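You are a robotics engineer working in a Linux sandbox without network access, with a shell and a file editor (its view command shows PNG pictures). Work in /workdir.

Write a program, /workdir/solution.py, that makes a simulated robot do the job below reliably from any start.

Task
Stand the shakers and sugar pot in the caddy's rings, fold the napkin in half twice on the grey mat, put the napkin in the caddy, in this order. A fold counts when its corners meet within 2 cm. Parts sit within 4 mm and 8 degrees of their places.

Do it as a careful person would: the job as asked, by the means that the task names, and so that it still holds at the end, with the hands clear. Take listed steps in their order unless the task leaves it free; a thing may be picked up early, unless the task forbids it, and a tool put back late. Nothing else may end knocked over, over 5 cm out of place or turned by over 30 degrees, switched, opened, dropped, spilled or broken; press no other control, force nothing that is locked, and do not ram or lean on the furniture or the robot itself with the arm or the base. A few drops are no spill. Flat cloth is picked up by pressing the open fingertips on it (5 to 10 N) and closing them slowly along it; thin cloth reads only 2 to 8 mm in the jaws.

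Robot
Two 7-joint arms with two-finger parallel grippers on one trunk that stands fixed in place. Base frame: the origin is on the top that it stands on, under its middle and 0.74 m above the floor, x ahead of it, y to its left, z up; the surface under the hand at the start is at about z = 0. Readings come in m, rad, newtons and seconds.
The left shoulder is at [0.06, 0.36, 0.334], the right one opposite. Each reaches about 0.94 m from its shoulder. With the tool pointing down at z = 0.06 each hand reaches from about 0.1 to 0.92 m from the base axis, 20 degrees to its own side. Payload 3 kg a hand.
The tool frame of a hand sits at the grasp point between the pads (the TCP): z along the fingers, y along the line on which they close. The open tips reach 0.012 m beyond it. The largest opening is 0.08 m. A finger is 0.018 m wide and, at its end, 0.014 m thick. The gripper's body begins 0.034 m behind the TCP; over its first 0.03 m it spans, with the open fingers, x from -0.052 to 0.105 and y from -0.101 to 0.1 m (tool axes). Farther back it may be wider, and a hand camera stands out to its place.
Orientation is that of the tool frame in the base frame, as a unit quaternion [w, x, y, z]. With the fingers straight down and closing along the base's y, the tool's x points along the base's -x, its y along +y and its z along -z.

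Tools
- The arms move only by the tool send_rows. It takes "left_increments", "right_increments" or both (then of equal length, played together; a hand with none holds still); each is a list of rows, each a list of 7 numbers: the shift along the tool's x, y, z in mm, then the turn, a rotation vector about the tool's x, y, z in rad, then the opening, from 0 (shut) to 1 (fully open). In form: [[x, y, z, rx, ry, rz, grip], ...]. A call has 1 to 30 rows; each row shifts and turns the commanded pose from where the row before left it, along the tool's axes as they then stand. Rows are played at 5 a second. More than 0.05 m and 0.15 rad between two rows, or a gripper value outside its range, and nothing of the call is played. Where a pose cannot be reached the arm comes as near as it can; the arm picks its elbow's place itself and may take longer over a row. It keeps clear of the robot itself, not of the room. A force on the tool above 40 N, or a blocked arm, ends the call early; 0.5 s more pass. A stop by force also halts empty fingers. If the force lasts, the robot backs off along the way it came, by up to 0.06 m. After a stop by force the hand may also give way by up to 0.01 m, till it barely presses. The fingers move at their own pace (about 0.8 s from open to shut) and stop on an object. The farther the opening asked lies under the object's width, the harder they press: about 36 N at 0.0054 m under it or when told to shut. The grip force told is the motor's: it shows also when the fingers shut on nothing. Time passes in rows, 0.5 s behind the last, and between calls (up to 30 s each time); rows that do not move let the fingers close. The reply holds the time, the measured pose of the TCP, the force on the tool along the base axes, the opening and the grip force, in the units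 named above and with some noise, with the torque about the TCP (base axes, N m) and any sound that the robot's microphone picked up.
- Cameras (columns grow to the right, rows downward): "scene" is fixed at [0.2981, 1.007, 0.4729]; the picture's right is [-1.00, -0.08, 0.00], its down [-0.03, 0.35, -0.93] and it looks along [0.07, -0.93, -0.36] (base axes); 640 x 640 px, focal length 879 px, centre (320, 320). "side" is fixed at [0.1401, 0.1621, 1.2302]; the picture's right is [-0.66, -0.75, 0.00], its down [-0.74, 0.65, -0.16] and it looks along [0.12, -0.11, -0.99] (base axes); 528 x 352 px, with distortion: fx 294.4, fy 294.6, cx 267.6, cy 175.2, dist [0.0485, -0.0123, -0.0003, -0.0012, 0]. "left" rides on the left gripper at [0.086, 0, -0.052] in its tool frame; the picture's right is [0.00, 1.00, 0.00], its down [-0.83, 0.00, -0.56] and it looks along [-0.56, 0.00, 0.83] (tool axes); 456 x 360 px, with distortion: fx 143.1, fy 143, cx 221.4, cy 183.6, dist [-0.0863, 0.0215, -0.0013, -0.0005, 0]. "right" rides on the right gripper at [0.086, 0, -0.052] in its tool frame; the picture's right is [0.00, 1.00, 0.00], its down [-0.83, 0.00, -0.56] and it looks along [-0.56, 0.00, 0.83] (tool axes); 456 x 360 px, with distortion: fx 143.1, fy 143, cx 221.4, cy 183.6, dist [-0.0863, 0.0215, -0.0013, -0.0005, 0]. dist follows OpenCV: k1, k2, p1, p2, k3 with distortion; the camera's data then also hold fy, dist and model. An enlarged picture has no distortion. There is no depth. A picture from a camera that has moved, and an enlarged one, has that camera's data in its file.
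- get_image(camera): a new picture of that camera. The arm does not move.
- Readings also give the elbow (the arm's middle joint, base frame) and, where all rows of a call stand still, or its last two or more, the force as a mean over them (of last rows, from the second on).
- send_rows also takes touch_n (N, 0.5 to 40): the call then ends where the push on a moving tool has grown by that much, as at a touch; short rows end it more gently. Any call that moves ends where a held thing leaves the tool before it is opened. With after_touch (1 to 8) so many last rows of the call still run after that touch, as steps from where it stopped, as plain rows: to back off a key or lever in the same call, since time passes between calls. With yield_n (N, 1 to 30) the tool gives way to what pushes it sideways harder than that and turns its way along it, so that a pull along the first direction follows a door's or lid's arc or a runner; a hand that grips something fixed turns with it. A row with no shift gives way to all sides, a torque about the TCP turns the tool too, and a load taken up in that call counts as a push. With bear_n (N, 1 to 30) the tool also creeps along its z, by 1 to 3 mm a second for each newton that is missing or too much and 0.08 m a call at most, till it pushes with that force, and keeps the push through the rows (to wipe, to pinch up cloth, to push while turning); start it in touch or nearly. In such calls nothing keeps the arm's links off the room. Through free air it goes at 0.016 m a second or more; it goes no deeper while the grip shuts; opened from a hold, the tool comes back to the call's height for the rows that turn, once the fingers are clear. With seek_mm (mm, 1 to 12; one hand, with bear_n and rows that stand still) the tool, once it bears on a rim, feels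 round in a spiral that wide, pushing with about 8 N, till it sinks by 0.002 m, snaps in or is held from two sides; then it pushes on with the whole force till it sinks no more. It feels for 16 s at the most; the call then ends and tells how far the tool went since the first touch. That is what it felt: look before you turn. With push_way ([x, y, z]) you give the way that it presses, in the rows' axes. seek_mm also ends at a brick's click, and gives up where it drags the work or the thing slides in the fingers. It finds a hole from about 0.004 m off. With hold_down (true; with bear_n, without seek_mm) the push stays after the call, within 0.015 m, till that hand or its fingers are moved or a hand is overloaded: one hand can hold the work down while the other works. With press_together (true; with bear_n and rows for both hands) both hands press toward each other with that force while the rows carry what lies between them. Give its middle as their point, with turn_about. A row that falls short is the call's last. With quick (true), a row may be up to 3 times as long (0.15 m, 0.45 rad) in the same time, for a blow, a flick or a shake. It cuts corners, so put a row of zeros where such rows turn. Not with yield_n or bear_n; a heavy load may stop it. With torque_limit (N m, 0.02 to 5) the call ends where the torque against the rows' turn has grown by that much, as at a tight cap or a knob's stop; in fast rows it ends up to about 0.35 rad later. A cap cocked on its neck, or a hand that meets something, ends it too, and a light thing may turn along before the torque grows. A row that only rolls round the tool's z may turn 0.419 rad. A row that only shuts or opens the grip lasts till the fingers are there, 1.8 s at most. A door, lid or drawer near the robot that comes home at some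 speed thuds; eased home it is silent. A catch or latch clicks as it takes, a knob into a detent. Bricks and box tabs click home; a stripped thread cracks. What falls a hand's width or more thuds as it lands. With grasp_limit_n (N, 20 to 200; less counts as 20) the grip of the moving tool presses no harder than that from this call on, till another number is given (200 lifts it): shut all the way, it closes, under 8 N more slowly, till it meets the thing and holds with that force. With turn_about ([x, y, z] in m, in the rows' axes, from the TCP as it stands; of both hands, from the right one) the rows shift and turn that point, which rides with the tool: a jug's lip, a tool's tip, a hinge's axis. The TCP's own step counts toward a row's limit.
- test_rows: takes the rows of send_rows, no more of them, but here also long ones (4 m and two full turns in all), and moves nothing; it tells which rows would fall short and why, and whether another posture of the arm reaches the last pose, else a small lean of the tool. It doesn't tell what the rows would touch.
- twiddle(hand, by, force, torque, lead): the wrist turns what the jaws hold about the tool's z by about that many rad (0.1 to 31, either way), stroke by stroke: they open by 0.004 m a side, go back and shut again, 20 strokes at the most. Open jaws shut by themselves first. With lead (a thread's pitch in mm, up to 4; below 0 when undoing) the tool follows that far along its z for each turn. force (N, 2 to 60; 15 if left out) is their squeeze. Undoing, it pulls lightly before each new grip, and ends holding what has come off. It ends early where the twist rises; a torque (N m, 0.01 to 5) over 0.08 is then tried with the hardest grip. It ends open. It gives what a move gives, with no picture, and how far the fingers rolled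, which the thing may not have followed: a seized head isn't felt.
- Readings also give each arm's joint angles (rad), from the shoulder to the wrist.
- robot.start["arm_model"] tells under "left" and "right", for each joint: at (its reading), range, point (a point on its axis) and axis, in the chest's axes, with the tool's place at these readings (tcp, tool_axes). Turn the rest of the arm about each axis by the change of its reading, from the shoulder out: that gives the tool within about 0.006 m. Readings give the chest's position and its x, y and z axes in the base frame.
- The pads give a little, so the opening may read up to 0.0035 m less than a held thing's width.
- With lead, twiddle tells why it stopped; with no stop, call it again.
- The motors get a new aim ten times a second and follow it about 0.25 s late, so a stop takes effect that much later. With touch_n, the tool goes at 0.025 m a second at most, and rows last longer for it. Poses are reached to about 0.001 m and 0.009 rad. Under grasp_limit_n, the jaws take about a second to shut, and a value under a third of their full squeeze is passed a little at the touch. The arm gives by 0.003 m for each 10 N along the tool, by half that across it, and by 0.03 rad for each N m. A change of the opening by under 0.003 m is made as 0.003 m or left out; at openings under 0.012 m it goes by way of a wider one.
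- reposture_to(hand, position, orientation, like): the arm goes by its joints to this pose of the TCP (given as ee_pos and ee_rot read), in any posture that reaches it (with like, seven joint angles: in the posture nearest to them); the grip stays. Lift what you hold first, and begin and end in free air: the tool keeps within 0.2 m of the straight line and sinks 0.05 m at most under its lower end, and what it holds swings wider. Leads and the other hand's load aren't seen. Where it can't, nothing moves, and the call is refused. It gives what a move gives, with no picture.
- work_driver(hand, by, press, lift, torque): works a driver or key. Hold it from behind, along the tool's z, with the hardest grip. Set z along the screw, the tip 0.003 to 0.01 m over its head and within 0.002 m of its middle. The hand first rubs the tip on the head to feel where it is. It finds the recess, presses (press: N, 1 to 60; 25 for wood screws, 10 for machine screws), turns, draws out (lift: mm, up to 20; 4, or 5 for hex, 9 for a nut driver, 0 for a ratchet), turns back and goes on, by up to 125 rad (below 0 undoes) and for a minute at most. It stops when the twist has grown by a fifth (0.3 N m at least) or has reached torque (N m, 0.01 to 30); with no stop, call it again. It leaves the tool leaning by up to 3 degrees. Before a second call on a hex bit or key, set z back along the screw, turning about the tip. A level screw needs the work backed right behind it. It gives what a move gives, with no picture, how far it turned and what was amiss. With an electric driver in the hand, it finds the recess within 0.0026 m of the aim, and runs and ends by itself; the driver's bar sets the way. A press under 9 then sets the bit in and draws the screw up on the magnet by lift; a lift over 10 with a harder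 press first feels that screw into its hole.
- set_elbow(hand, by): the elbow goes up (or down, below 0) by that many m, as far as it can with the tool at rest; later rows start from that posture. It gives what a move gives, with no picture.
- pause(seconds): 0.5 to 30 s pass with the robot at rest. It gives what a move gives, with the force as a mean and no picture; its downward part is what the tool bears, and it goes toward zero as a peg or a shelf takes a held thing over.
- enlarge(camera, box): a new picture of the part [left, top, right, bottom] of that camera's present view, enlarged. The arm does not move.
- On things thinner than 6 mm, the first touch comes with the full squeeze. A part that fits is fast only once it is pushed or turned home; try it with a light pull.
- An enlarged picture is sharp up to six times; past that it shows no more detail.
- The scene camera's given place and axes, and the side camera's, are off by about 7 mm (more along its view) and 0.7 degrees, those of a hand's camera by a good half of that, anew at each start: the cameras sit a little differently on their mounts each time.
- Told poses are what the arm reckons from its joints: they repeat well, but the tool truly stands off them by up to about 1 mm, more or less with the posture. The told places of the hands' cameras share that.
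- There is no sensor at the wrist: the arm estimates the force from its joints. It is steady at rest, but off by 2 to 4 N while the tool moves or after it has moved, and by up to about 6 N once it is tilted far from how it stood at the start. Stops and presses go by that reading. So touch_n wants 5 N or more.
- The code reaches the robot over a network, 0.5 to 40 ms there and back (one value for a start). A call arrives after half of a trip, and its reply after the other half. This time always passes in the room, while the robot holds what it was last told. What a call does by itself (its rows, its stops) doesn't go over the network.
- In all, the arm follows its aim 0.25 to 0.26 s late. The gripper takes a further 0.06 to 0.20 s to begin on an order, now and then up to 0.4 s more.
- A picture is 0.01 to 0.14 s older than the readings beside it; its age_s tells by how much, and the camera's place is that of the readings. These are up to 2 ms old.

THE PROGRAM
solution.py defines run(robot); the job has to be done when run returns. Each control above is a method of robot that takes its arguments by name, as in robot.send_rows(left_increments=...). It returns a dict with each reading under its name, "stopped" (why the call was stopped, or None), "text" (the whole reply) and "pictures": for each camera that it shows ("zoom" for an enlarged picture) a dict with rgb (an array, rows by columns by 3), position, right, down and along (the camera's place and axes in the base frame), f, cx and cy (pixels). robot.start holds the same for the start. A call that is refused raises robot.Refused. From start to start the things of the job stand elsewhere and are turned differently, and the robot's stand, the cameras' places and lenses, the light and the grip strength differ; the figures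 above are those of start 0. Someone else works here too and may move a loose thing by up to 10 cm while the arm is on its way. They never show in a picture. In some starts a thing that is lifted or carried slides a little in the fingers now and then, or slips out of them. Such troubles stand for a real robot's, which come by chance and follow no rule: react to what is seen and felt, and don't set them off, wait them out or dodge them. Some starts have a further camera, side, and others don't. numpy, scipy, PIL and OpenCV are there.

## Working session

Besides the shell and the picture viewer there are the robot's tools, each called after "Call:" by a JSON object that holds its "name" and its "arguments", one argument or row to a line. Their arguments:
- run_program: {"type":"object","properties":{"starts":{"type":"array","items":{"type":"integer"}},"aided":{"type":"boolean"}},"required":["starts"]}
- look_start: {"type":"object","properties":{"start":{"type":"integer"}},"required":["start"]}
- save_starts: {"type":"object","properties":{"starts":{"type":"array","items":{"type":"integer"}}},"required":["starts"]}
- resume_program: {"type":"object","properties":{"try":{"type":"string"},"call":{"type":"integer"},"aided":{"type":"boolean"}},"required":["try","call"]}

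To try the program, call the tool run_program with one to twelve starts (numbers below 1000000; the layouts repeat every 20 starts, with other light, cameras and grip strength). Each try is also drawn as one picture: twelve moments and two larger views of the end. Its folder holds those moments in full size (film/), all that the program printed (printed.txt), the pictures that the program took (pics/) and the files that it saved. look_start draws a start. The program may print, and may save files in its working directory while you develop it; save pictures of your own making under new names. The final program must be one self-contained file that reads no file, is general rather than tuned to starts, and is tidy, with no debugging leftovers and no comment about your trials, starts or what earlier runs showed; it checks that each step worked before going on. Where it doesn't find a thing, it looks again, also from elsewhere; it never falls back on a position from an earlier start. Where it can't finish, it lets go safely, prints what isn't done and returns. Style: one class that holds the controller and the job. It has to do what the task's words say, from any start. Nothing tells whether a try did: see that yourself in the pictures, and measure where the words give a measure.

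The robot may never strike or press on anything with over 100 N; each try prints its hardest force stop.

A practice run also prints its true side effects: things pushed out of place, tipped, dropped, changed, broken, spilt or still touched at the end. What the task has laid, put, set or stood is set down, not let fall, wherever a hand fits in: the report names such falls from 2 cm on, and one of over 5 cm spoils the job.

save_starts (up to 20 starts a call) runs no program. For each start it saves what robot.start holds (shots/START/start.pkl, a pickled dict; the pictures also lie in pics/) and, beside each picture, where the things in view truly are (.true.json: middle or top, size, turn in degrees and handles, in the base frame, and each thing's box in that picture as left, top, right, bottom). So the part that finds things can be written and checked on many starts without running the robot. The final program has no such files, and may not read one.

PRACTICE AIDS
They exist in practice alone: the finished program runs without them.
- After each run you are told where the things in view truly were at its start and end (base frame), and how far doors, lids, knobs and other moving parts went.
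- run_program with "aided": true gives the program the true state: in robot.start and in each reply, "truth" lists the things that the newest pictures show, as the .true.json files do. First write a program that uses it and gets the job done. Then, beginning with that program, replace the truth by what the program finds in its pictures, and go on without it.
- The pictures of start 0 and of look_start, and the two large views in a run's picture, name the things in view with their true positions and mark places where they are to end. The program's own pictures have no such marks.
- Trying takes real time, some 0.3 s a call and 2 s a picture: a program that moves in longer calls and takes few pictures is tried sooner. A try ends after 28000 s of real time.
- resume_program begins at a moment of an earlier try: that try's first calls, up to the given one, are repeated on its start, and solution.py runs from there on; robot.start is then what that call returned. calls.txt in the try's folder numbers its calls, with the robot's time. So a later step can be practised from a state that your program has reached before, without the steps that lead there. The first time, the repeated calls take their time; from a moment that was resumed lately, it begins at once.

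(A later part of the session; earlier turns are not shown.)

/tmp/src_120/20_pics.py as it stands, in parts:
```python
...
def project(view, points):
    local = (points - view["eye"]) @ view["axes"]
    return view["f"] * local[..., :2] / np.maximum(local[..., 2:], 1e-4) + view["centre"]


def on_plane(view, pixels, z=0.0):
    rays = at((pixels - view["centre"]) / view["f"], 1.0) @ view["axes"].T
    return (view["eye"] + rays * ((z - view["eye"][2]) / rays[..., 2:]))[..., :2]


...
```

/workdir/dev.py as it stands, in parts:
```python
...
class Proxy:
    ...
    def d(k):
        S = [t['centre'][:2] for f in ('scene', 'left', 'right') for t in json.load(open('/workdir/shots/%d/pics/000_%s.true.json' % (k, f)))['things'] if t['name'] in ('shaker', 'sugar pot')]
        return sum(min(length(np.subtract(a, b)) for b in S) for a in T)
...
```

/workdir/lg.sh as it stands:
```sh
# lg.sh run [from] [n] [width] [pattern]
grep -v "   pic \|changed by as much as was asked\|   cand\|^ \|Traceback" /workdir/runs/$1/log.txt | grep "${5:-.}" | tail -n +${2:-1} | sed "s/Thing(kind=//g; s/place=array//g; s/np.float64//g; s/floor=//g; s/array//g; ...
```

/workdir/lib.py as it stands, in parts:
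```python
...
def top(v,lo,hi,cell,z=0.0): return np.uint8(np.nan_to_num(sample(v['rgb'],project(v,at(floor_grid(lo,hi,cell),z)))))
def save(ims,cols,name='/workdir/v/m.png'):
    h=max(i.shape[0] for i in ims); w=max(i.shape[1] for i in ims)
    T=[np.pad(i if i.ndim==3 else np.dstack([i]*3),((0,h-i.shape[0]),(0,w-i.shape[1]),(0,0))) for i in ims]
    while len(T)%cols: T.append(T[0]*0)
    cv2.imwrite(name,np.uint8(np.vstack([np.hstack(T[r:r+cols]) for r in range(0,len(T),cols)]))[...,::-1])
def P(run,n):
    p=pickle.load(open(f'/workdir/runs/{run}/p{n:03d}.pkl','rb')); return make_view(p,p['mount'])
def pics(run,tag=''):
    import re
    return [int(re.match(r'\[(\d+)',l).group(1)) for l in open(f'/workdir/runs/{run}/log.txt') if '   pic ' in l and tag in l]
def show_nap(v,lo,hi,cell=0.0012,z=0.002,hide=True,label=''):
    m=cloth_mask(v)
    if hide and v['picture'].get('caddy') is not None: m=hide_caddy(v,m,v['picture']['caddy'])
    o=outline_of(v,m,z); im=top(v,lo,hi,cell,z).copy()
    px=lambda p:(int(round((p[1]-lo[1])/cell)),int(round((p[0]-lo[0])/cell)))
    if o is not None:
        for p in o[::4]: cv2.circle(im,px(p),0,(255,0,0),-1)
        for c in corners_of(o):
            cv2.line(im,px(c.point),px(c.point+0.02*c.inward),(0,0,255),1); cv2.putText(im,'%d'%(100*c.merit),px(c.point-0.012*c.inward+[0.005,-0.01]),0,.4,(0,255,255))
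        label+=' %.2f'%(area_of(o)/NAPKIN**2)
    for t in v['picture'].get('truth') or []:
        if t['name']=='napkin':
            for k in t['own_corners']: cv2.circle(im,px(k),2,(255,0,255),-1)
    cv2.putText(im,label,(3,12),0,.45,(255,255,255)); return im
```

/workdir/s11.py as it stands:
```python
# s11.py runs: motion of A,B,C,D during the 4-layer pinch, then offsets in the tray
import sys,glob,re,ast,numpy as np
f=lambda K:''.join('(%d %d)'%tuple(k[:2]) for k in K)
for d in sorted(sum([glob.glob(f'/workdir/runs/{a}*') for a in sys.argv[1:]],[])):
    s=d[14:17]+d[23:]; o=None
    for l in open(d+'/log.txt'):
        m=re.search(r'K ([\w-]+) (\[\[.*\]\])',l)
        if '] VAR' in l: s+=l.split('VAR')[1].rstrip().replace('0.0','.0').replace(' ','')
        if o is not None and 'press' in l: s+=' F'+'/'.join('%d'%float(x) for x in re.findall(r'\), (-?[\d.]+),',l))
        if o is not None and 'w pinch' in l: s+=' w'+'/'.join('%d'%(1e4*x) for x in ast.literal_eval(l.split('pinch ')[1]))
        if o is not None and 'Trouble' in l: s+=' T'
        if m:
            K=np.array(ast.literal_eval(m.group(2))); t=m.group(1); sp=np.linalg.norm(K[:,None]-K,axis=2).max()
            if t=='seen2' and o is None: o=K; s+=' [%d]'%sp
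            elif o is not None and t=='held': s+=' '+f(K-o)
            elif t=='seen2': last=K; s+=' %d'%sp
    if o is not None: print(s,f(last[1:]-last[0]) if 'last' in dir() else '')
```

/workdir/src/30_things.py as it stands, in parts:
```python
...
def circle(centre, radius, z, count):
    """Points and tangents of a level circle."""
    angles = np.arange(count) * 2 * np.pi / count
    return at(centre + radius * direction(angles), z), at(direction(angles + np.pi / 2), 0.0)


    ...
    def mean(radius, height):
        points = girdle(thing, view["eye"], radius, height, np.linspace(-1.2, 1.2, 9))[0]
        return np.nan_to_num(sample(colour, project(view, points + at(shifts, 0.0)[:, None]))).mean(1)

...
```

Call:
{"name": "run_program", "arguments": {
  "starts": [0,2,3,4,5,6,7,8,9,10,11,13],
  "aided": true
}}

```text
start 0: the program ran to its end; ended at 272 s after 123 calls; force stops 1, the hardest at 40 N; side effects: none; picture: runs/122_start0/film.png
truly, at the start (base frame, m): shaker middle [0.137, 0.21, 0.037], turned 102.0 degrees; shaker middle [0.464, 0.287, 0.037], turned 108.0 degrees; sugar pot middle [0.249, 0.316, 0.037], turned 91.0 degrees; napkin middle [0.276, 0.108, 0.014], its own corners [[0.219, 0.187, 0.001], [0.19, 0.031, 0.001], [0.351, 0.022, 0.001], [0.353, 0.205, 0.001]], 30% lying open; grey mat top [0.4, -0.285, 0.0], turned 90.0 degrees; caddy top [0.575, 0.125, 0.005], turned 90.0 degrees; caddy middle [0.544, 0.125, 0.013], turned 90.0 degrees
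truly, at the end (base frame, m): shaker middle [0.137, 0.21, 0.037], turned 102.0 degrees; shaker middle [0.464, 0.287, 0.037], turned 108.0 degrees; sugar pot middle [0.249, 0.316, 0.037], turned 91.0 degrees; napkin middle [0.575, 0.134, 0.01], its own corners [[0.502, 0.048, 0.007], [0.504, 0.056, 0.007], [0.493, 0.043, 0.007], [0.514, 0.045, 0.009]], 27% lying open; grey mat top [0.4, -0.285, 0.0], turned 90.0 degrees; caddy top [0.575, 0.131, 0.005], turned 91.0 degrees; caddy middle [0.544, 0.13, 0.013], turned 91.0 degrees; pink t-shirt middle [0.287, -0.716, 0.033], its own corners (two of the hem, then the upper outer ends) [[0.271, -0.763, 0.001], [0.274, -0.698, 0.001], [0.27, -0.63, 0.001], [0.326, -0.78, 0.001]], the middle of its top edge [0.284, -0.672, 0.04], 18% lying open; folded purple t-shirt middle [0.541, -0.694, 0.052], turned -90.0 degrees; folded purple t-shirt middle [0.547, -0.7, 0.031], turned -89.0 degrees; folded purple t-shirt middle [0.55, -0.695, 0.01], turned -91.0 degrees
EXC RuntimeError: stopped in row 4 (left hand): the force on the tool passed its limit at 40 N (the readings are f

start 2: the program ran to its end; ended at 288 s after 130 calls; force stops 0; side effects: none; picture: runs/122_start2/film.png
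truly, at the start (base frame, m): shaker middle [0.093, 0.122, 0.037], turned 121.0 degrees; shaker middle [0.362, 0.236, 0.037], turned 91.0 degrees; sugar pot middle [0.284, 0.255, 0.037], turned 125.0 degrees; napkin middle [0.276, 0.108, 0.014], its own corners [[0.219, 0.187, 0.001], [0.19, 0.031, 0.001], [0.351, 0.022, 0.001], [0.353, 0.205, 0.001]], 30% lying open; grey mat top [0.4, -0.285, 0.0], turned 90.0 degrees; caddy top [0.575, 0.125, 0.005], turned 90.0 degrees; caddy middle [0.544, 0.125, 0.013], turned 90.0 degrees
truly, at the end (base frame, m): shaker middle [0.093, 0.122, 0.037], turned 121.0 degrees; shaker middle [0.362, 0.236, 0.037], turned 91.0 degrees; sugar pot middle [0.284, 0.255, 0.037], turned 125.0 degrees; napkin middle [0.587, 0.116, 0.011], its own corners [[0.572, 0.025, 0.047], [0.573, 0.025, 0.045], [0.505, 0.047, 0.006], [0.508, 0.055, 0.009]], 25% lying open; grey mat top [0.4, -0.285, 0.0], turned 90.0 degrees; caddy top [0.575, 0.131, 0.005], turned 91.0 degrees; caddy middle [0.544, 0.131, 0.013], turned 91.0 degrees

start 3: the program ran to its end; ended at 287 s after 130 calls; force stops 0; side effects: none; picture: runs/122_start3/film.png
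truly, at the start (base frame, m): shaker middle [0.132, 0.166, 0.037], turned 78.0 degrees; shaker middle [0.346, 0.255, 0.037], turned 122.0 degrees; sugar pot middle [0.369, 0.358, 0.037], turned 122.0 degrees; napkin middle [0.276, 0.108, 0.014], its own corners [[0.219, 0.187, 0.001], [0.19, 0.031, 0.001], [0.351, 0.022, 0.001], [0.353, 0.205, 0.001]], 30% lying open; grey mat top [0.4, -0.285, 0.0], turned 90.0 degrees; caddy top [0.575, 0.125, 0.005], turned 90.0 degrees; caddy middle [0.544, 0.125, 0.013], turned 90.0 degrees
truly, at the end (base frame, m): shaker middle [0.132, 0.166, 0.037], turned 78.0 degrees; shaker middle [0.346, 0.255, 0.037], turned 122.0 degrees; sugar pot middle [0.369, 0.358, 0.037], turned 122.0 degrees; napkin middle [0.568, 0.137, 0.01], its own corners [[0.494, 0.059, 0.007], [0.493, 0.068, 0.007], [0.475, 0.059, 0.007], [0.482, 0.063, 0.011]], 27% lying open; grey mat top [0.4, -0.285, 0.0], turned 90.0 degrees; caddy top [0.575, 0.128, 0.005], turned 91.0 degrees; caddy middle [0.544, 0.128, 0.013], turned 91.0 degrees

start 4: the program ran to its end; ended at 292 s after 131 calls; force stops 0; side effects: none; picture: runs/122_start4/film.png
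truly, at the start (base frame, m): shaker middle [0.144, 0.21, 0.037], turned 123.0 degrees; shaker middle [0.272, 0.238, 0.037], turned 83.0 degrees; sugar pot middle [0.324, 0.335, 0.037], turned 128.0 degrees; napkin middle [0.276, 0.108, 0.014], its own corners [[0.219, 0.187, 0.001], [0.19, 0.031, 0.001], [0.351, 0.022, 0.001], [0.353, 0.205, 0.001]], 30% lying open; grey mat top [0.4, -0.285, 0.0], turned 90.0 degrees; caddy top [0.575, 0.125, 0.005], turned 90.0 degrees; caddy middle [0.544, 0.125, 0.013], turned 90.0 degrees
truly, at the end (base frame, m): shaker middle [0.144, 0.21, 0.037], turned 123.0 degrees; shaker middle [0.272, 0.238, 0.037], turned 83.0 degrees; sugar pot middle [0.324, 0.335, 0.037], turned 128.0 degrees; napkin middle [0.572, 0.127, 0.01], its own corners [[0.501, 0.037, 0.006], [0.501, 0.055, 0.006], [0.482, 0.043, 0.006], [0.483, 0.053, 0.009]], 27% lying open; grey mat top [0.4, -0.285, 0.0], turned 90.0 degrees; caddy top [0.575, 0.13, 0.005], turned 91.0 degrees; caddy middle [0.544, 0.129, 0.013], turned 91.0 degrees

start 5: the program ran to its end; ended at 287 s after 131 calls; force stops 0; side effects: none; picture: runs/122_start5/film.png
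truly, at the start (base frame, m): shaker middle [0.239, 0.242, 0.037], turned 112.0 degrees; shaker middle [0.349, 0.246, 0.037], turned 105.0 degrees; sugar pot middle [0.331, 0.344, 0.037], turned 70.0 degrees; napkin middle [0.276, 0.108, 0.014], its own corners [[0.219, 0.187, 0.001], [0.19, 0.031, 0.001], [0.351, 0.022, 0.001], [0.353, 0.205, 0.001]], 30% lying open; grey mat top [0.4, -0.285, 0.0], turned 90.0 degrees; caddy top [0.575, 0.125, 0.005], turned 90.0 degrees; caddy middle [0.544, 0.125, 0.013], turned 90.0 degrees
truly, at the end (base frame, m): shaker middle [0.239, 0.242, 0.037], turned 112.0 degrees; shaker middle [0.349, 0.246, 0.037], turned 105.0 degrees; sugar pot middle [0.331, 0.344, 0.037], turned 70.0 degrees; napkin middle [0.572, 0.129, 0.011], its own corners [[0.495, 0.045, 0.006], [0.496, 0.054, 0.007], [0.485, 0.046, 0.01], [0.495, 0.052, 0.016]], 26% lying open; grey mat top [0.4, -0.285, 0.0], turned 90.0 degrees; caddy top [0.575, 0.13, 0.005], turned 91.0 degrees; caddy middle [0.544, 0.129, 0.013], turned 91.0 degrees

start 6: the program ran to its end; ended at 285 s after 130 calls; force stops 0; side effects: none; picture: runs/122_start6/film.png
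truly, at the start (base frame, m): shaker middle [0.125, 0.162, 0.037], turned 93.0 degrees; shaker middle [0.314, 0.233, 0.037], turned 103.0 degrees; sugar pot middle [0.402, 0.348, 0.037], turned 111.0 degrees; napkin middle [0.276, 0.108, 0.014], its own corners [[0.219, 0.187, 0.001], [0.19, 0.031, 0.001], [0.351, 0.022, 0.001], [0.353, 0.205, 0.001]], 30% lying open; grey mat top [0.4, -0.285, 0.0], turned 90.0 degrees; caddy top [0.575, 0.125, 0.005], turned 90.0 degrees; caddy middle [0.544, 0.125, 0.013], turned 90.0 degrees
truly, at the end (base frame, m): shaker middle [0.125, 0.162, 0.037], turned 93.0 degrees; shaker middle [0.314, 0.233, 0.037], turned 103.0 degrees; sugar pot middle [0.402, 0.348, 0.037], turned 111.0 degrees; napkin middle [0.565, 0.14, 0.01], its own corners [[0.479, 0.065, 0.006], [0.48, 0.076, 0.006], [0.472, 0.065, 0.006], [0.481, 0.07, 0.018]], 26% lying open; grey mat top [0.4, -0.285, 0.0], turned 90.0 degrees; caddy top [0.575, 0.13, 0.005], turned 91.0 degrees; caddy middle [0.544, 0.129, 0.013], turned 91.0 degrees

start 7: the program ran to its end; ended at 269 s after 123 calls; force stops 1, the hardest at 40 N; side effects: none; picture: runs/122_start7/film.png
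truly, at the start (base frame, m): shaker middle [0.125, 0.198, 0.037], turned 65.0 degrees; shaker middle [0.417, 0.291, 0.037], turned 123.0 degrees; sugar pot middle [0.284, 0.267, 0.037], turned 100.0 degrees; napkin middle [0.276, 0.108, 0.014], its own corners [[0.219, 0.187, 0.001], [0.19, 0.031, 0.001], [0.351, 0.022, 0.001], [0.353, 0.205, 0.001]], 30% lying open; grey mat top [0.4, -0.285, 0.0], turned 90.0 degrees; caddy top [0.575, 0.125, 0.005], turned 90.0 degrees; caddy middle [0.544, 0.125, 0.013], turned 90.0 degrees
truly, at the end (base frame, m): shaker middle [0.125, 0.198, 0.037], turned 65.0 degrees; shaker middle [0.417, 0.291, 0.037], turned 123.0 degrees; sugar pot middle [0.284, 0.267, 0.037], turned 100.0 degrees; napkin middle [0.579, 0.128, 0.01], its own corners [[0.508, 0.029, 0.013], [0.508, 0.041, 0.007], [0.504, 0.046, 0.012], [0.511, 0.048, 0.019]], 26% lying open; grey mat top [0.4, -0.285, 0.0], turned 90.0 degrees; caddy top [0.574, 0.128, 0.005], turned 90.0 degrees; caddy middle [0.543, 0.127, 0.013], turned 90.0 degrees; pink t-shirt middle [0.287, -0.716, 0.033], its own corners (two of the hem, then the upper outer ends) [[0.271, -0.763, 0.001], [0.274, -0.698, 0.001], [0.27, -0.63, 0.001], [0.326, -0.78, 0.001]], the middle of its top edge [0.284, -0.672, 0.04], 18% lying open; folded purple t-shirt middle [0.541, -0.694, 0.052], turned -90.0 degrees; folded purple t-shirt middle [0.547, -0.7, 0.031], turned -89.0 degrees; folded purple t-shirt middle [0.55, -0.695, 0.01], turned -91.0 degrees
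EXC RuntimeError: stopped in row 4 (left hand): the force on the tool passed its limit at 40 N (the readings are f

start 8: the program ran to its end; ended at 273 s after 124 calls; force stops 1, the hardest at 40 N; side effects: none; picture: runs/122_start8/film.png
truly, at the start (base frame, m): shaker middle [0.129, 0.158, 0.037], turned 82.0 degrees; shaker middle [0.294, 0.255, 0.037], turned 126.0 degrees; sugar pot middle [0.411, 0.356, 0.037], turned 107.0 degrees; napkin middle [0.276, 0.108, 0.014], its own corners [[0.219, 0.187, 0.001], [0.19, 0.031, 0.001], [0.351, 0.022, 0.001], [0.353, 0.205, 0.001]], 30% lying open; grey mat top [0.4, -0.285, 0.0], turned 90.0 degrees; caddy top [0.575, 0.125, 0.005], turned 90.0 degrees; caddy middle [0.544, 0.125, 0.013], turned 90.0 degrees
truly, at the end (base frame, m): shaker middle [0.129, 0.158, 0.037], turned 82.0 degrees; shaker middle [0.294, 0.255, 0.037], turned 126.0 degrees; sugar pot middle [0.411, 0.356, 0.037], turned 107.0 degrees; napkin middle [0.581, 0.12, 0.01], its own corners [[0.517, 0.021, 0.011], [0.515, 0.031, 0.008], [0.505, 0.029, 0.01], [0.51, 0.041, 0.016]], 26% lying open; grey mat top [0.4, -0.285, 0.0], turned 90.0 degrees; caddy top [0.574, 0.128, 0.005], turned 91.0 degrees; caddy middle [0.543, 0.128, 0.013], turned 91.0 degrees; pink t-shirt middle [0.287, -0.716, 0.033], its own corners (two of the hem, then the upper outer ends) [[0.271, -0.763, 0.001], [0.274, -0.698, 0.001], [0.27, -0.63, 0.001], [0.326, -0.78, 0.001]], the middle of its top edge [0.284, -0.672, 0.04], 18% lying open; folded purple t-shirt middle [0.541, -0.694, 0.052], turned -90.0 degrees; folded purple t-shirt middle [0.547, -0.7, 0.031], turned -89.0 degrees; folded purple t-shirt middle [0.55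, -0.696, 0.01], turned -91.0 degrees
EXC RuntimeError: stopped in row 4 (left hand): the force on the tool passed its limit at 40 N (the readings are f

start 9: the program ran to its end; ended at 292 s after 131 calls; force stops 0; side effects: none; picture: runs/122_start9/film.png
truly, at the start (base frame, m): shaker middle [0.17, 0.244, 0.037], turned 77.0 degrees; shaker middle [0.234, 0.257, 0.037], turned 87.0 degrees; sugar pot middle [0.266, 0.326, 0.037], turned 115.0 degrees; napkin middle [0.276, 0.108, 0.014], its own corners [[0.219, 0.187, 0.001], [0.19, 0.031, 0.001], [0.351, 0.022, 0.001], [0.353, 0.205, 0.001]], 30% lying open; grey mat top [0.4, -0.285, 0.0], turned 90.0 degrees; caddy top [0.575, 0.125, 0.005], turned 90.0 degrees; caddy middle [0.544, 0.125, 0.013], turned 90.0 degrees
truly, at the end (base frame, m): shaker middle [0.17, 0.244, 0.037], turned 77.0 degrees; shaker middle [0.234, 0.257, 0.037], turned 87.0 degrees; sugar pot middle [0.266, 0.326, 0.037], turned 115.0 degrees; napkin middle [0.568, 0.137, 0.009], its own corners [[0.491, 0.055, 0.006], [0.491, 0.068, 0.007], [0.471, 0.061, 0.01], [0.487, 0.058, 0.01]], 27% lying open; grey mat top [0.4, -0.285, 0.0], turned 90.0 degrees; caddy top [0.575, 0.13, 0.005], turned 91.0 degrees; caddy middle [0.544, 0.13, 0.013], turned 91.0 degrees

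start 10: the program ran to its end; ended at 289 s after 131 calls; force stops 0; side effects: none; picture: runs/122_start10/film.png
truly, at the start (base frame, m): shaker middle [0.123, 0.161, 0.037], turned 78.0 degrees; shaker middle [0.363, 0.246, 0.037], turned 99.0 degrees; sugar pot middle [0.377, 0.341, 0.037], turned 104.0 degrees; napkin middle [0.276, 0.108, 0.014], its own corners [[0.219, 0.187, 0.001], [0.19, 0.031, 0.001], [0.351, 0.022, 0.001], [0.353, 0.205, 0.001]], 30% lying open; grey mat top [0.4, -0.285, 0.0], turned 90.0 degrees; caddy top [0.575, 0.125, 0.005], turned 90.0 degrees; caddy middle [0.544, 0.125, 0.013], turned 90.0 degrees
truly, at the end (base frame, m): shaker middle [0.123, 0.161, 0.037], turned 78.0 degrees; shaker middle [0.363, 0.246, 0.037], turned 99.0 degrees; sugar pot middle [0.377, 0.341, 0.037], turned 104.0 degrees; napkin middle [0.568, 0.128, 0.01], its own corners [[0.493, 0.046, 0.006], [0.494, 0.054, 0.007], [0.479, 0.044, 0.006], [0.485, 0.053, 0.011]], 27% lying open; grey mat top [0.4, -0.285, 0.0], turned 90.0 degrees; caddy top [0.575, 0.128, 0.005], turned 90.0 degrees; caddy middle [0.544, 0.128, 0.013], turned 90.0 degrees

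start 11: the program ran to its end; ended at 290 s after 131 calls; force stops 0; side effects: none; picture: runs/122_start11/film.png
truly, at the start (base frame, m): shaker middle [0.244, 0.311, 0.037], turned 69.0 degrees; shaker middle [0.311, 0.247, 0.037], turned 105.0 degrees; sugar pot middle [0.321, 0.332, 0.037], turned 118.0 degrees; napkin middle [0.276, 0.108, 0.014], its own corners [[0.219, 0.187, 0.001], [0.19, 0.031, 0.001], [0.351, 0.022, 0.001], [0.353, 0.205, 0.001]], 30% lying open; grey mat top [0.4, -0.285, 0.0], turned 90.0 degrees; caddy top [0.575, 0.125, 0.005], turned 90.0 degrees; caddy middle [0.544, 0.125, 0.013], turned 90.0 degrees
truly, at the end (base frame, m): shaker middle [0.244, 0.311, 0.037], turned 69.0 degrees; shaker middle [0.311, 0.247, 0.037], turned 105.0 degrees; sugar pot middle [0.321, 0.332, 0.037], turned 118.0 degrees; napkin middle [0.564, 0.133, 0.01], its own corners [[0.502, 0.041, 0.008], [0.489, 0.057, 0.006], [0.476, 0.05, 0.006], [0.477, 0.055, 0.008]], 25% lying open; grey mat top [0.4, -0.285, 0.0], turned 90.0 degrees; caddy top [0.575, 0.132, 0.005], turned 91.0 degrees; caddy middle [0.544, 0.131, 0.013], turned 91.0 degrees

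start 13: the program ran to its end; ended at 326 s after 149 calls; force stops 1, the hardest at 40 N; side effects: none; picture: runs/122_start13/film.png
truly, at the start (base frame, m): shaker middle [0.132, 0.218, 0.037], turned 95.0 degrees; shaker middle [0.311, 0.205, 0.037], turned 75.0 degrees; sugar pot middle [0.24, 0.234, 0.037], turned 127.0 degrees; napkin middle [0.226, 0.058, 0.014], its own corners [[0.169, 0.137, 0.001], [0.14, -0.019, 0.001], [0.301, -0.028, 0.001], [0.303, 0.155, 0.001]], 30% lying open; grey mat top [0.35, -0.335, 0.0], turned 90.0 degrees; caddy top [0.525, 0.075, 0.005], turned 90.0 degrees; caddy middle [0.494, 0.075, 0.013], turned 90.0 degrees
truly, at the end (base frame, m): shaker middle [0.132, 0.218, 0.037], turned 95.0 degrees; shaker middle [0.311, 0.205, 0.037], turned 75.0 degrees; sugar pot middle [0.24, 0.234, 0.037], turned 127.0 degrees; napkin middle [0.517, -0.004, 0.014], its own corners [[0.397, -0.008, 0.026], [0.396, -0.126, 0.008], [0.7, -0.077, 0.002], [0.581, 0.054, 0.009]], 60% lying open; grey mat top [0.35, -0.335, 0.0], turned 90.0 degrees; caddy top [0.525, 0.081, 0.005], turned 91.0 degrees; caddy middle [0.494, 0.08, 0.013], turned 91.0 degrees; folded purple t-shirt middle [0.491, -0.744, 0.052], turned -90.0 degrees; folded purple t-shirt middle [0.497, -0.75, 0.031], turned -89.0 degrees; pink t-shirt middle [0.237, -0.766, 0.033], its own corners (two of the hem, then the upper outer ends) [[0.221, -0.813, 0.001], [0.224, -0.748, 0.001], [0.22, -0.68, 0.001], [0.276, -0.83, 0.001]], the middle of its top edge [0.234, -0.722, 0.04], 18% lying open; folded purple t-shirt middle [0.5, -0.746, 0.01], turned -91.0 degrees
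EXC RuntimeError: stopped in row 16 (left hand): the force on the tool passed its limit at 40 N (the readings are
```

```bash
cd /workdir; python3 st.py 122 | cut -c1-150; python3 s11.py 122
```

```text
0 47 15 0: n4 F1(4 3 -2)(0 -9 6) |(3 6 1)(-7 -5 6)(9 -1 11) 17 |(2 8 0)(-8 -6 0)(14 -4 2) 22
2 47 3 0: n4 F1(4 3 1)(1 -8 7) |(3 3 1)(-10 -3 1)(0 4 8) 14 |(0 0 -4)(-65 27 -42)(-61 36 -27) 81 |(1 0 -2)(-67 22 -41)(-64 30 -38) 81
3 45 35 -0.35: n4 F1(2 3 0)(0 -11 8) |(0 6 1)(-16 -5 4)(-4 1 12) 19 |(0 9 1)(-18 -1 3)(3 0 4) 21 |(-1 9 0)(-19 0 0)(-12 4 4) 20
4 47 15 0: n4 F1(4 2 1)(1 -8 7) |(3 4 1)(-13 -7 3)(5 0 11) 20 |(0 17 0)(-18 5 0)(5 13 11) 26 |(0 18 0)(-19 6 0)(-18 16 3) 24
5 47 3 0: n4 F1(3 5 -1)(-2 -12 5) |(2 7 1)(-6 -1 7)(5 7 11) 14 |(1 9 1)(-8 0 4)(9 5 9) 18 |(1 9 1)(-10 1 4)(0 7 10) 13
6 45 35 -0.35: n4 F1(3 3 0)(1 -9 7) |(2 6 1)(-5 -5 2)(8 3 13) 18 |(1 10 0)(-8 0 0)(9 3 11) 20 |(1 11 0)(-7 0 0)(2 5 12) 15
7 47 15 0: n4 F1(2 6 -2)(-2 -5 8) |(1 8 1)(-5 7 7)(6 8 16) 18 |(0 11 -6)(-6 16 -1)(4 19 6) 20
8 47 3 0: n4 F1(2 3 -1)(0 -7 7) |(2 5 1)(-6 -2 1)(6 6 13) 18 |(-2 10 -3)(-14 9 0)(-2 22 6) 22
9 45 35 -0.35: n4 F1(3 3 -2)(-1 -7 7) |(2 5 1)(-14 -6 6)(6 -5 11) 20 |(0 13 1)(-19 4 3)(1 -2 3) 21 |(0 13 1)(-20 6 4)(-4 3 4) 21
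10 47 15 0: n4 F1(2 4 -1)(-2 -12 8) |(1 6 1)(-12 -4 1)(4 0 3) 16 |(3 8 1)(-11 -3 1)(11 3 4) 23 |(1 8 1)(-14 -2 0)(-8 7 5) 18
11 47 3 0: n4 F1(4 3 -2)(0 -7 5) |(3 6 1)(-3 -1 6)(5 3 4) 10 |(1 12 -1)(-6 5 5)(8 9 4) 14 |(-13 16 -2)(-26 9 -2)(-25 14 0) 28
13 45 35 -0.35: n9
1220(.047,.015,0) [17] F8 w32 (8 -8)(8 -8)(9 -9)(11 -11) 22 (2 8)(-8 -6)(14 -4)
12210(.047,.015,0) [16] F10 w33 (3 -8)(3 -8)(4 -9)(5 -9) 23 18 (1 8)(-14 -2)(-8 7)
12211(.047,.03,0) [10] F7 w36 (-1 0)(-2 0)(-2 0)(3 -1) 14 28 (-13 16)(-26 9)(-25 14)
1222(.047,.03,0) [14] F6 w23 (-2 -1)(-2 0)(-2 0)(0 -1) 81 81 (1 0)(-67 22)(-64 30)
1223(.045,.035,-0.35) [19] F9 w32 (-8 -1)(-7 -1)(-7 0)(1 -2) 21 20 (-1 9)(-19 0)(-12 4)
1224(.047,.015,0) [20] F8 w31 (1 -8)(1 -8)(0 -8)(3 -8) 26 24 (0 18)(-19 6)(-18 16)
1225(.047,.03,0) [14] F10 w40 (-4 0)(-3 0)(-3 -1)(0 -3) 18 13 (1 9)(-10 1)(0 7)
1226(.045,.035,-0.35) [18] F7 w31 (-10 7)(-10 6)(-11 7)(-8 4) 20 15 (1 11)(-7 0)(2 5)
1227(.047,.015,0) [18] F11 w44 (-2 -2)(-1 -2)(1 -1)(1 0) 20 (0 11)(-6 16)(4 19)
1228(.047,.03,0) [18] F8 w33 (0 -7)(0 -7)(0 -8)(4 -8) 22 (-2 10)(-14 9)(-2 22)
1229(.045,.035,-0.35) [20] F9 w39 (-11 4)(-10 4)(-12 5)(-11 2) 21 21 (0 13)(-20 6)(-4 3)
```

```bash
cd /workdir; for s in 0 7 8; do grep -B3 -A1 "STOP" runs/122_start$s/log.txt | cut -c1-190 | tail -4; grep "line.*in " runs/122_start$s/log.txt | tail -4 | tr '\n' ' '; echo; done;  sh lg.sh 122_start13 1 200 190 | sed -n '/seen0/,$p' | grep -v "KEEP\|press\|tcp\|aim " | cut -c1-200 | sed -n '7,36p'
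```

```text
[118 255s] K seen2 [[502, 48, 7], [504, 56, 7], [494, 42, 7], [516, 44, 9]] open 0.26 top 0.039 gaps [8, 22, 15, 17, 10, 17]
[118 255s] KEEP
[123 272s] STOP [([-1.0, -1.0, 2.0], [0.648, 0.091, 0.098], 0.0142, [-0.11, 0.72, 0.59, 1.8, -0.54, 0.79, -0.72])]
[123 272s]    >> travel stopped in row 4 (left hand): the force on the tool passed its limit at 40 N (the readings are from after the stop); the commanded pose is now the measured one
  File "solution.py", line 1665, in run   File "solution.py", line 1494, in smooth_in_caddy   File "solution.py", line 748, in travel   File "solution.py", line 726, in move 
[118 253s] K seen2 [[508, 30, 13], [508, 41, 7], [502, 46, 12], [512, 49, 19]] open 0.25 top 0.042 gaps [13, 13, 20, 9, 17, 15]
[118 253s] KEEP
[123 270s] STOP [([-4.0, 2.0, 3.0], [0.649, 0.085, 0.093], 0.0195, [-0.1, 0.74, 0.59, 1.79, -0.55, 0.79, -0.62])]
[123 270s]    >> travel stopped in row 4 (left hand): the force on the tool passed its limit at 40 N (the readings are from after the stop); the commanded pose is now the measured one
  File "solution.py", line 1665, in run   File "solution.py", line 1494, in smooth_in_caddy   File "solution.py", line 748, in travel   File "solution.py", line 726, in move 
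[119 256s] K seen2 [[517, 21, 11], [515, 31, 8], [503, 30, 11], [515, 43, 17]] open 0.26 top 0.036 gaps [11, 19, 23, 12, 17, 15]
[119 256s] KEEP
[124 273s] STOP [([2.0, -0.0, 0.0], [0.648, 0.078, 0.099], 0.0204, [-0.08, 0.73, 0.59, 1.77, -0.54, 0.81, -0.63])]
[124 273s]    >> travel stopped in row 4 (left hand): the force on the tool passed its limit at 40 N (the readings are from after the stop); the commanded pose is now the measured one
  File "solution.py", line 1665, in run   File "solution.py", line 1494, in smooth_in_caddy   File "solution.py", line 748, in travel   File "solution.py", line 726, in move 
[41 80s] w pinch [0.002,0.002]
[43 85s] w span [0.3034 0.0007] [[3.3,0.1,-0.8],[-4.5,-3.9,-0.7]]
[46 90s] K laid [[269,-350,5],[278,-89,1],[614,-77,1],[613,-349,4]] open 0.85
[52 105s] K seen0 [[276,-410,14],[278,-89,1],[614,-78,1],[610,-390,14]] open 0.96
[52 105s] open 0.95 False [([275,-412],(0.65)),([608,-392],(0.94)),([612,-78],(0.85)),([277,-89],(0.8))]
[57 116s] w pinch [0.002,0.002]
[59 120s] w span [ 0.3024 -0.0002] [[2.0,0.6,0.1],[-2.3,-1.4,1.9]]
[62 126s] K laid [[257,-95,1],[269,-350,5],[610,-351,4],[596,-97,2]] open 0.82
[68 141s] K seen0 [[258,-95,1],[273,-404,14],[603,-350,3],[597,-99,2]] open 0.89
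[68 141s] open 0.88 False [([270,-408],(0.94)),([607,-380],(0.64)),([601,-102],(0.83)),([258,-97],(0.47))]
[73 152s] w pinch [0.002,0.0024]
[75 156s] w span [0.3039 0. ] [[1.5,1.9,-1.7],[1.0,-3.3,1.0]]
[78 161s] K laid [[269,-349,2],[301,-98,1],[639,-117,1],[604,-348,7]] open 0.82
[84 176s] K seen0 [[273,-353,1],[305,-100,1],[643,-125,1],[602,-359,2]] open 0.86
[84 176s] open 0.85 False [([270,-384],(0.72)),([611,-391],(0.61)),([644,-128],(0.7)),([300,-101],(0.78)),([266,-359],(0.48))]
[89 187s] w pinch [0.002,0.0024]
[91 191s] w span [0.3102 0.0008] [[1.4,1.2,-0.1],[-0.5,-2.1,0.7]]
[94 197s] K laid [[241,-136,1],[273,-350,5],[610,-350,4],[577,-95,1]] open 0.78
[100 212s] K seen0 [[245,-139,1],[276,-361,2],[605,-361,1],[582,-108,1]] open 0.82
[100 212s] open 0.81 False [([271,-389],(0.89)),([603,-388],(0.65)),([583,-110],(0.71)),([243,-123],(0.8))]
[105 223s] w pinch [0.002,0.002]
[107 227s] w span [0.302 0.0011] [[0.0,0.3,-0.1],[0.2,-2.0,2.8]]
[110 232s] K laid [[272,-351,5],[292,-164,16],[622,-140,1],[600,-349,6]] open 0.67
[116 247s] K seen0 [[273,-393,16],[292,-164,16],[624,-141,1],[595,-415,15]] open 0.82
[116 247s] open 0.81 False [([267,-396],(0.41)),([592,-415],(0.88)),([622,-127],(0.82)),([281,-145],(0.6))]
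[121 258s] w pinch [0.0027,0.0027]
[123 262s] w span [ 0.3101 -0.0002] [[3.2,0.9,0.4],[-2.6,-3.1,0.9]]
[126 268s] K laid [[245,-191,1],[286,-351,22],[610,-350,4],[578,-184,1]] open 0.56
[129 276s] shape 2 [[270,-392],[597,-414],[634,-127],[275,-151]] [160. 121. 192. 73.] 1.009
[135 289s] w pinch [0.0]
```

```bash
cd /workdir; cat > cl.py <<'E'
from lib import *
import re
# cl.py cols half tag runs: rectified close views round the open corner
cols,half,tag=int(sys.argv[1]),float(sys.argv[2]),sys.argv[3]; ims=[]; cell=half/130
for run in sorted(sum([glob.glob('/workdir/runs/'+a) for a in sys.argv[4:]],[]),key=lambda d:(d[:17],int(d.split('start')[1]))):
    run=run.split('/')[-1]; L=open(f'/workdir/runs/{run}/log.txt').read().split('\n')
    for i in [i for i,l in enumerate(L) if 'K '+tag in l]:
        n=[int(re.match(r'\[(\d+)',l).group(1)) for l in L[:i] if '   pic ' in l][-1]; v=P(run,n)
        K=np.array([t for t in v['picture']['truth'] if t['name']=='napkin'][0]['own_corners']); c=K.mean(0)[:2]+half*.5; lo,hi=c-half,c+half
        im=top(v,lo,hi,cell,0.008).copy(); px=lambda p:(int(round((p[1]-lo[1])/cell)),int(round((p[0]-lo[0])/cell)))
        for j,p in enumerate(on_plane(v,project(v,K),0.008)): cv2.circle(im,px(p),2,[(255,0,255),(255,0,0),(0,0,255),(0,200,0)][j],-1)
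        cv2.putText(im,run[9:]+':%d'%n,(3,250),0,.45,(0,0,0)); ims.append(im)
save(ims,cols)
E
python3 cl.py 6 .05 close 122_start{3,4,5,6,9,11}
```

```text
(no output)
```

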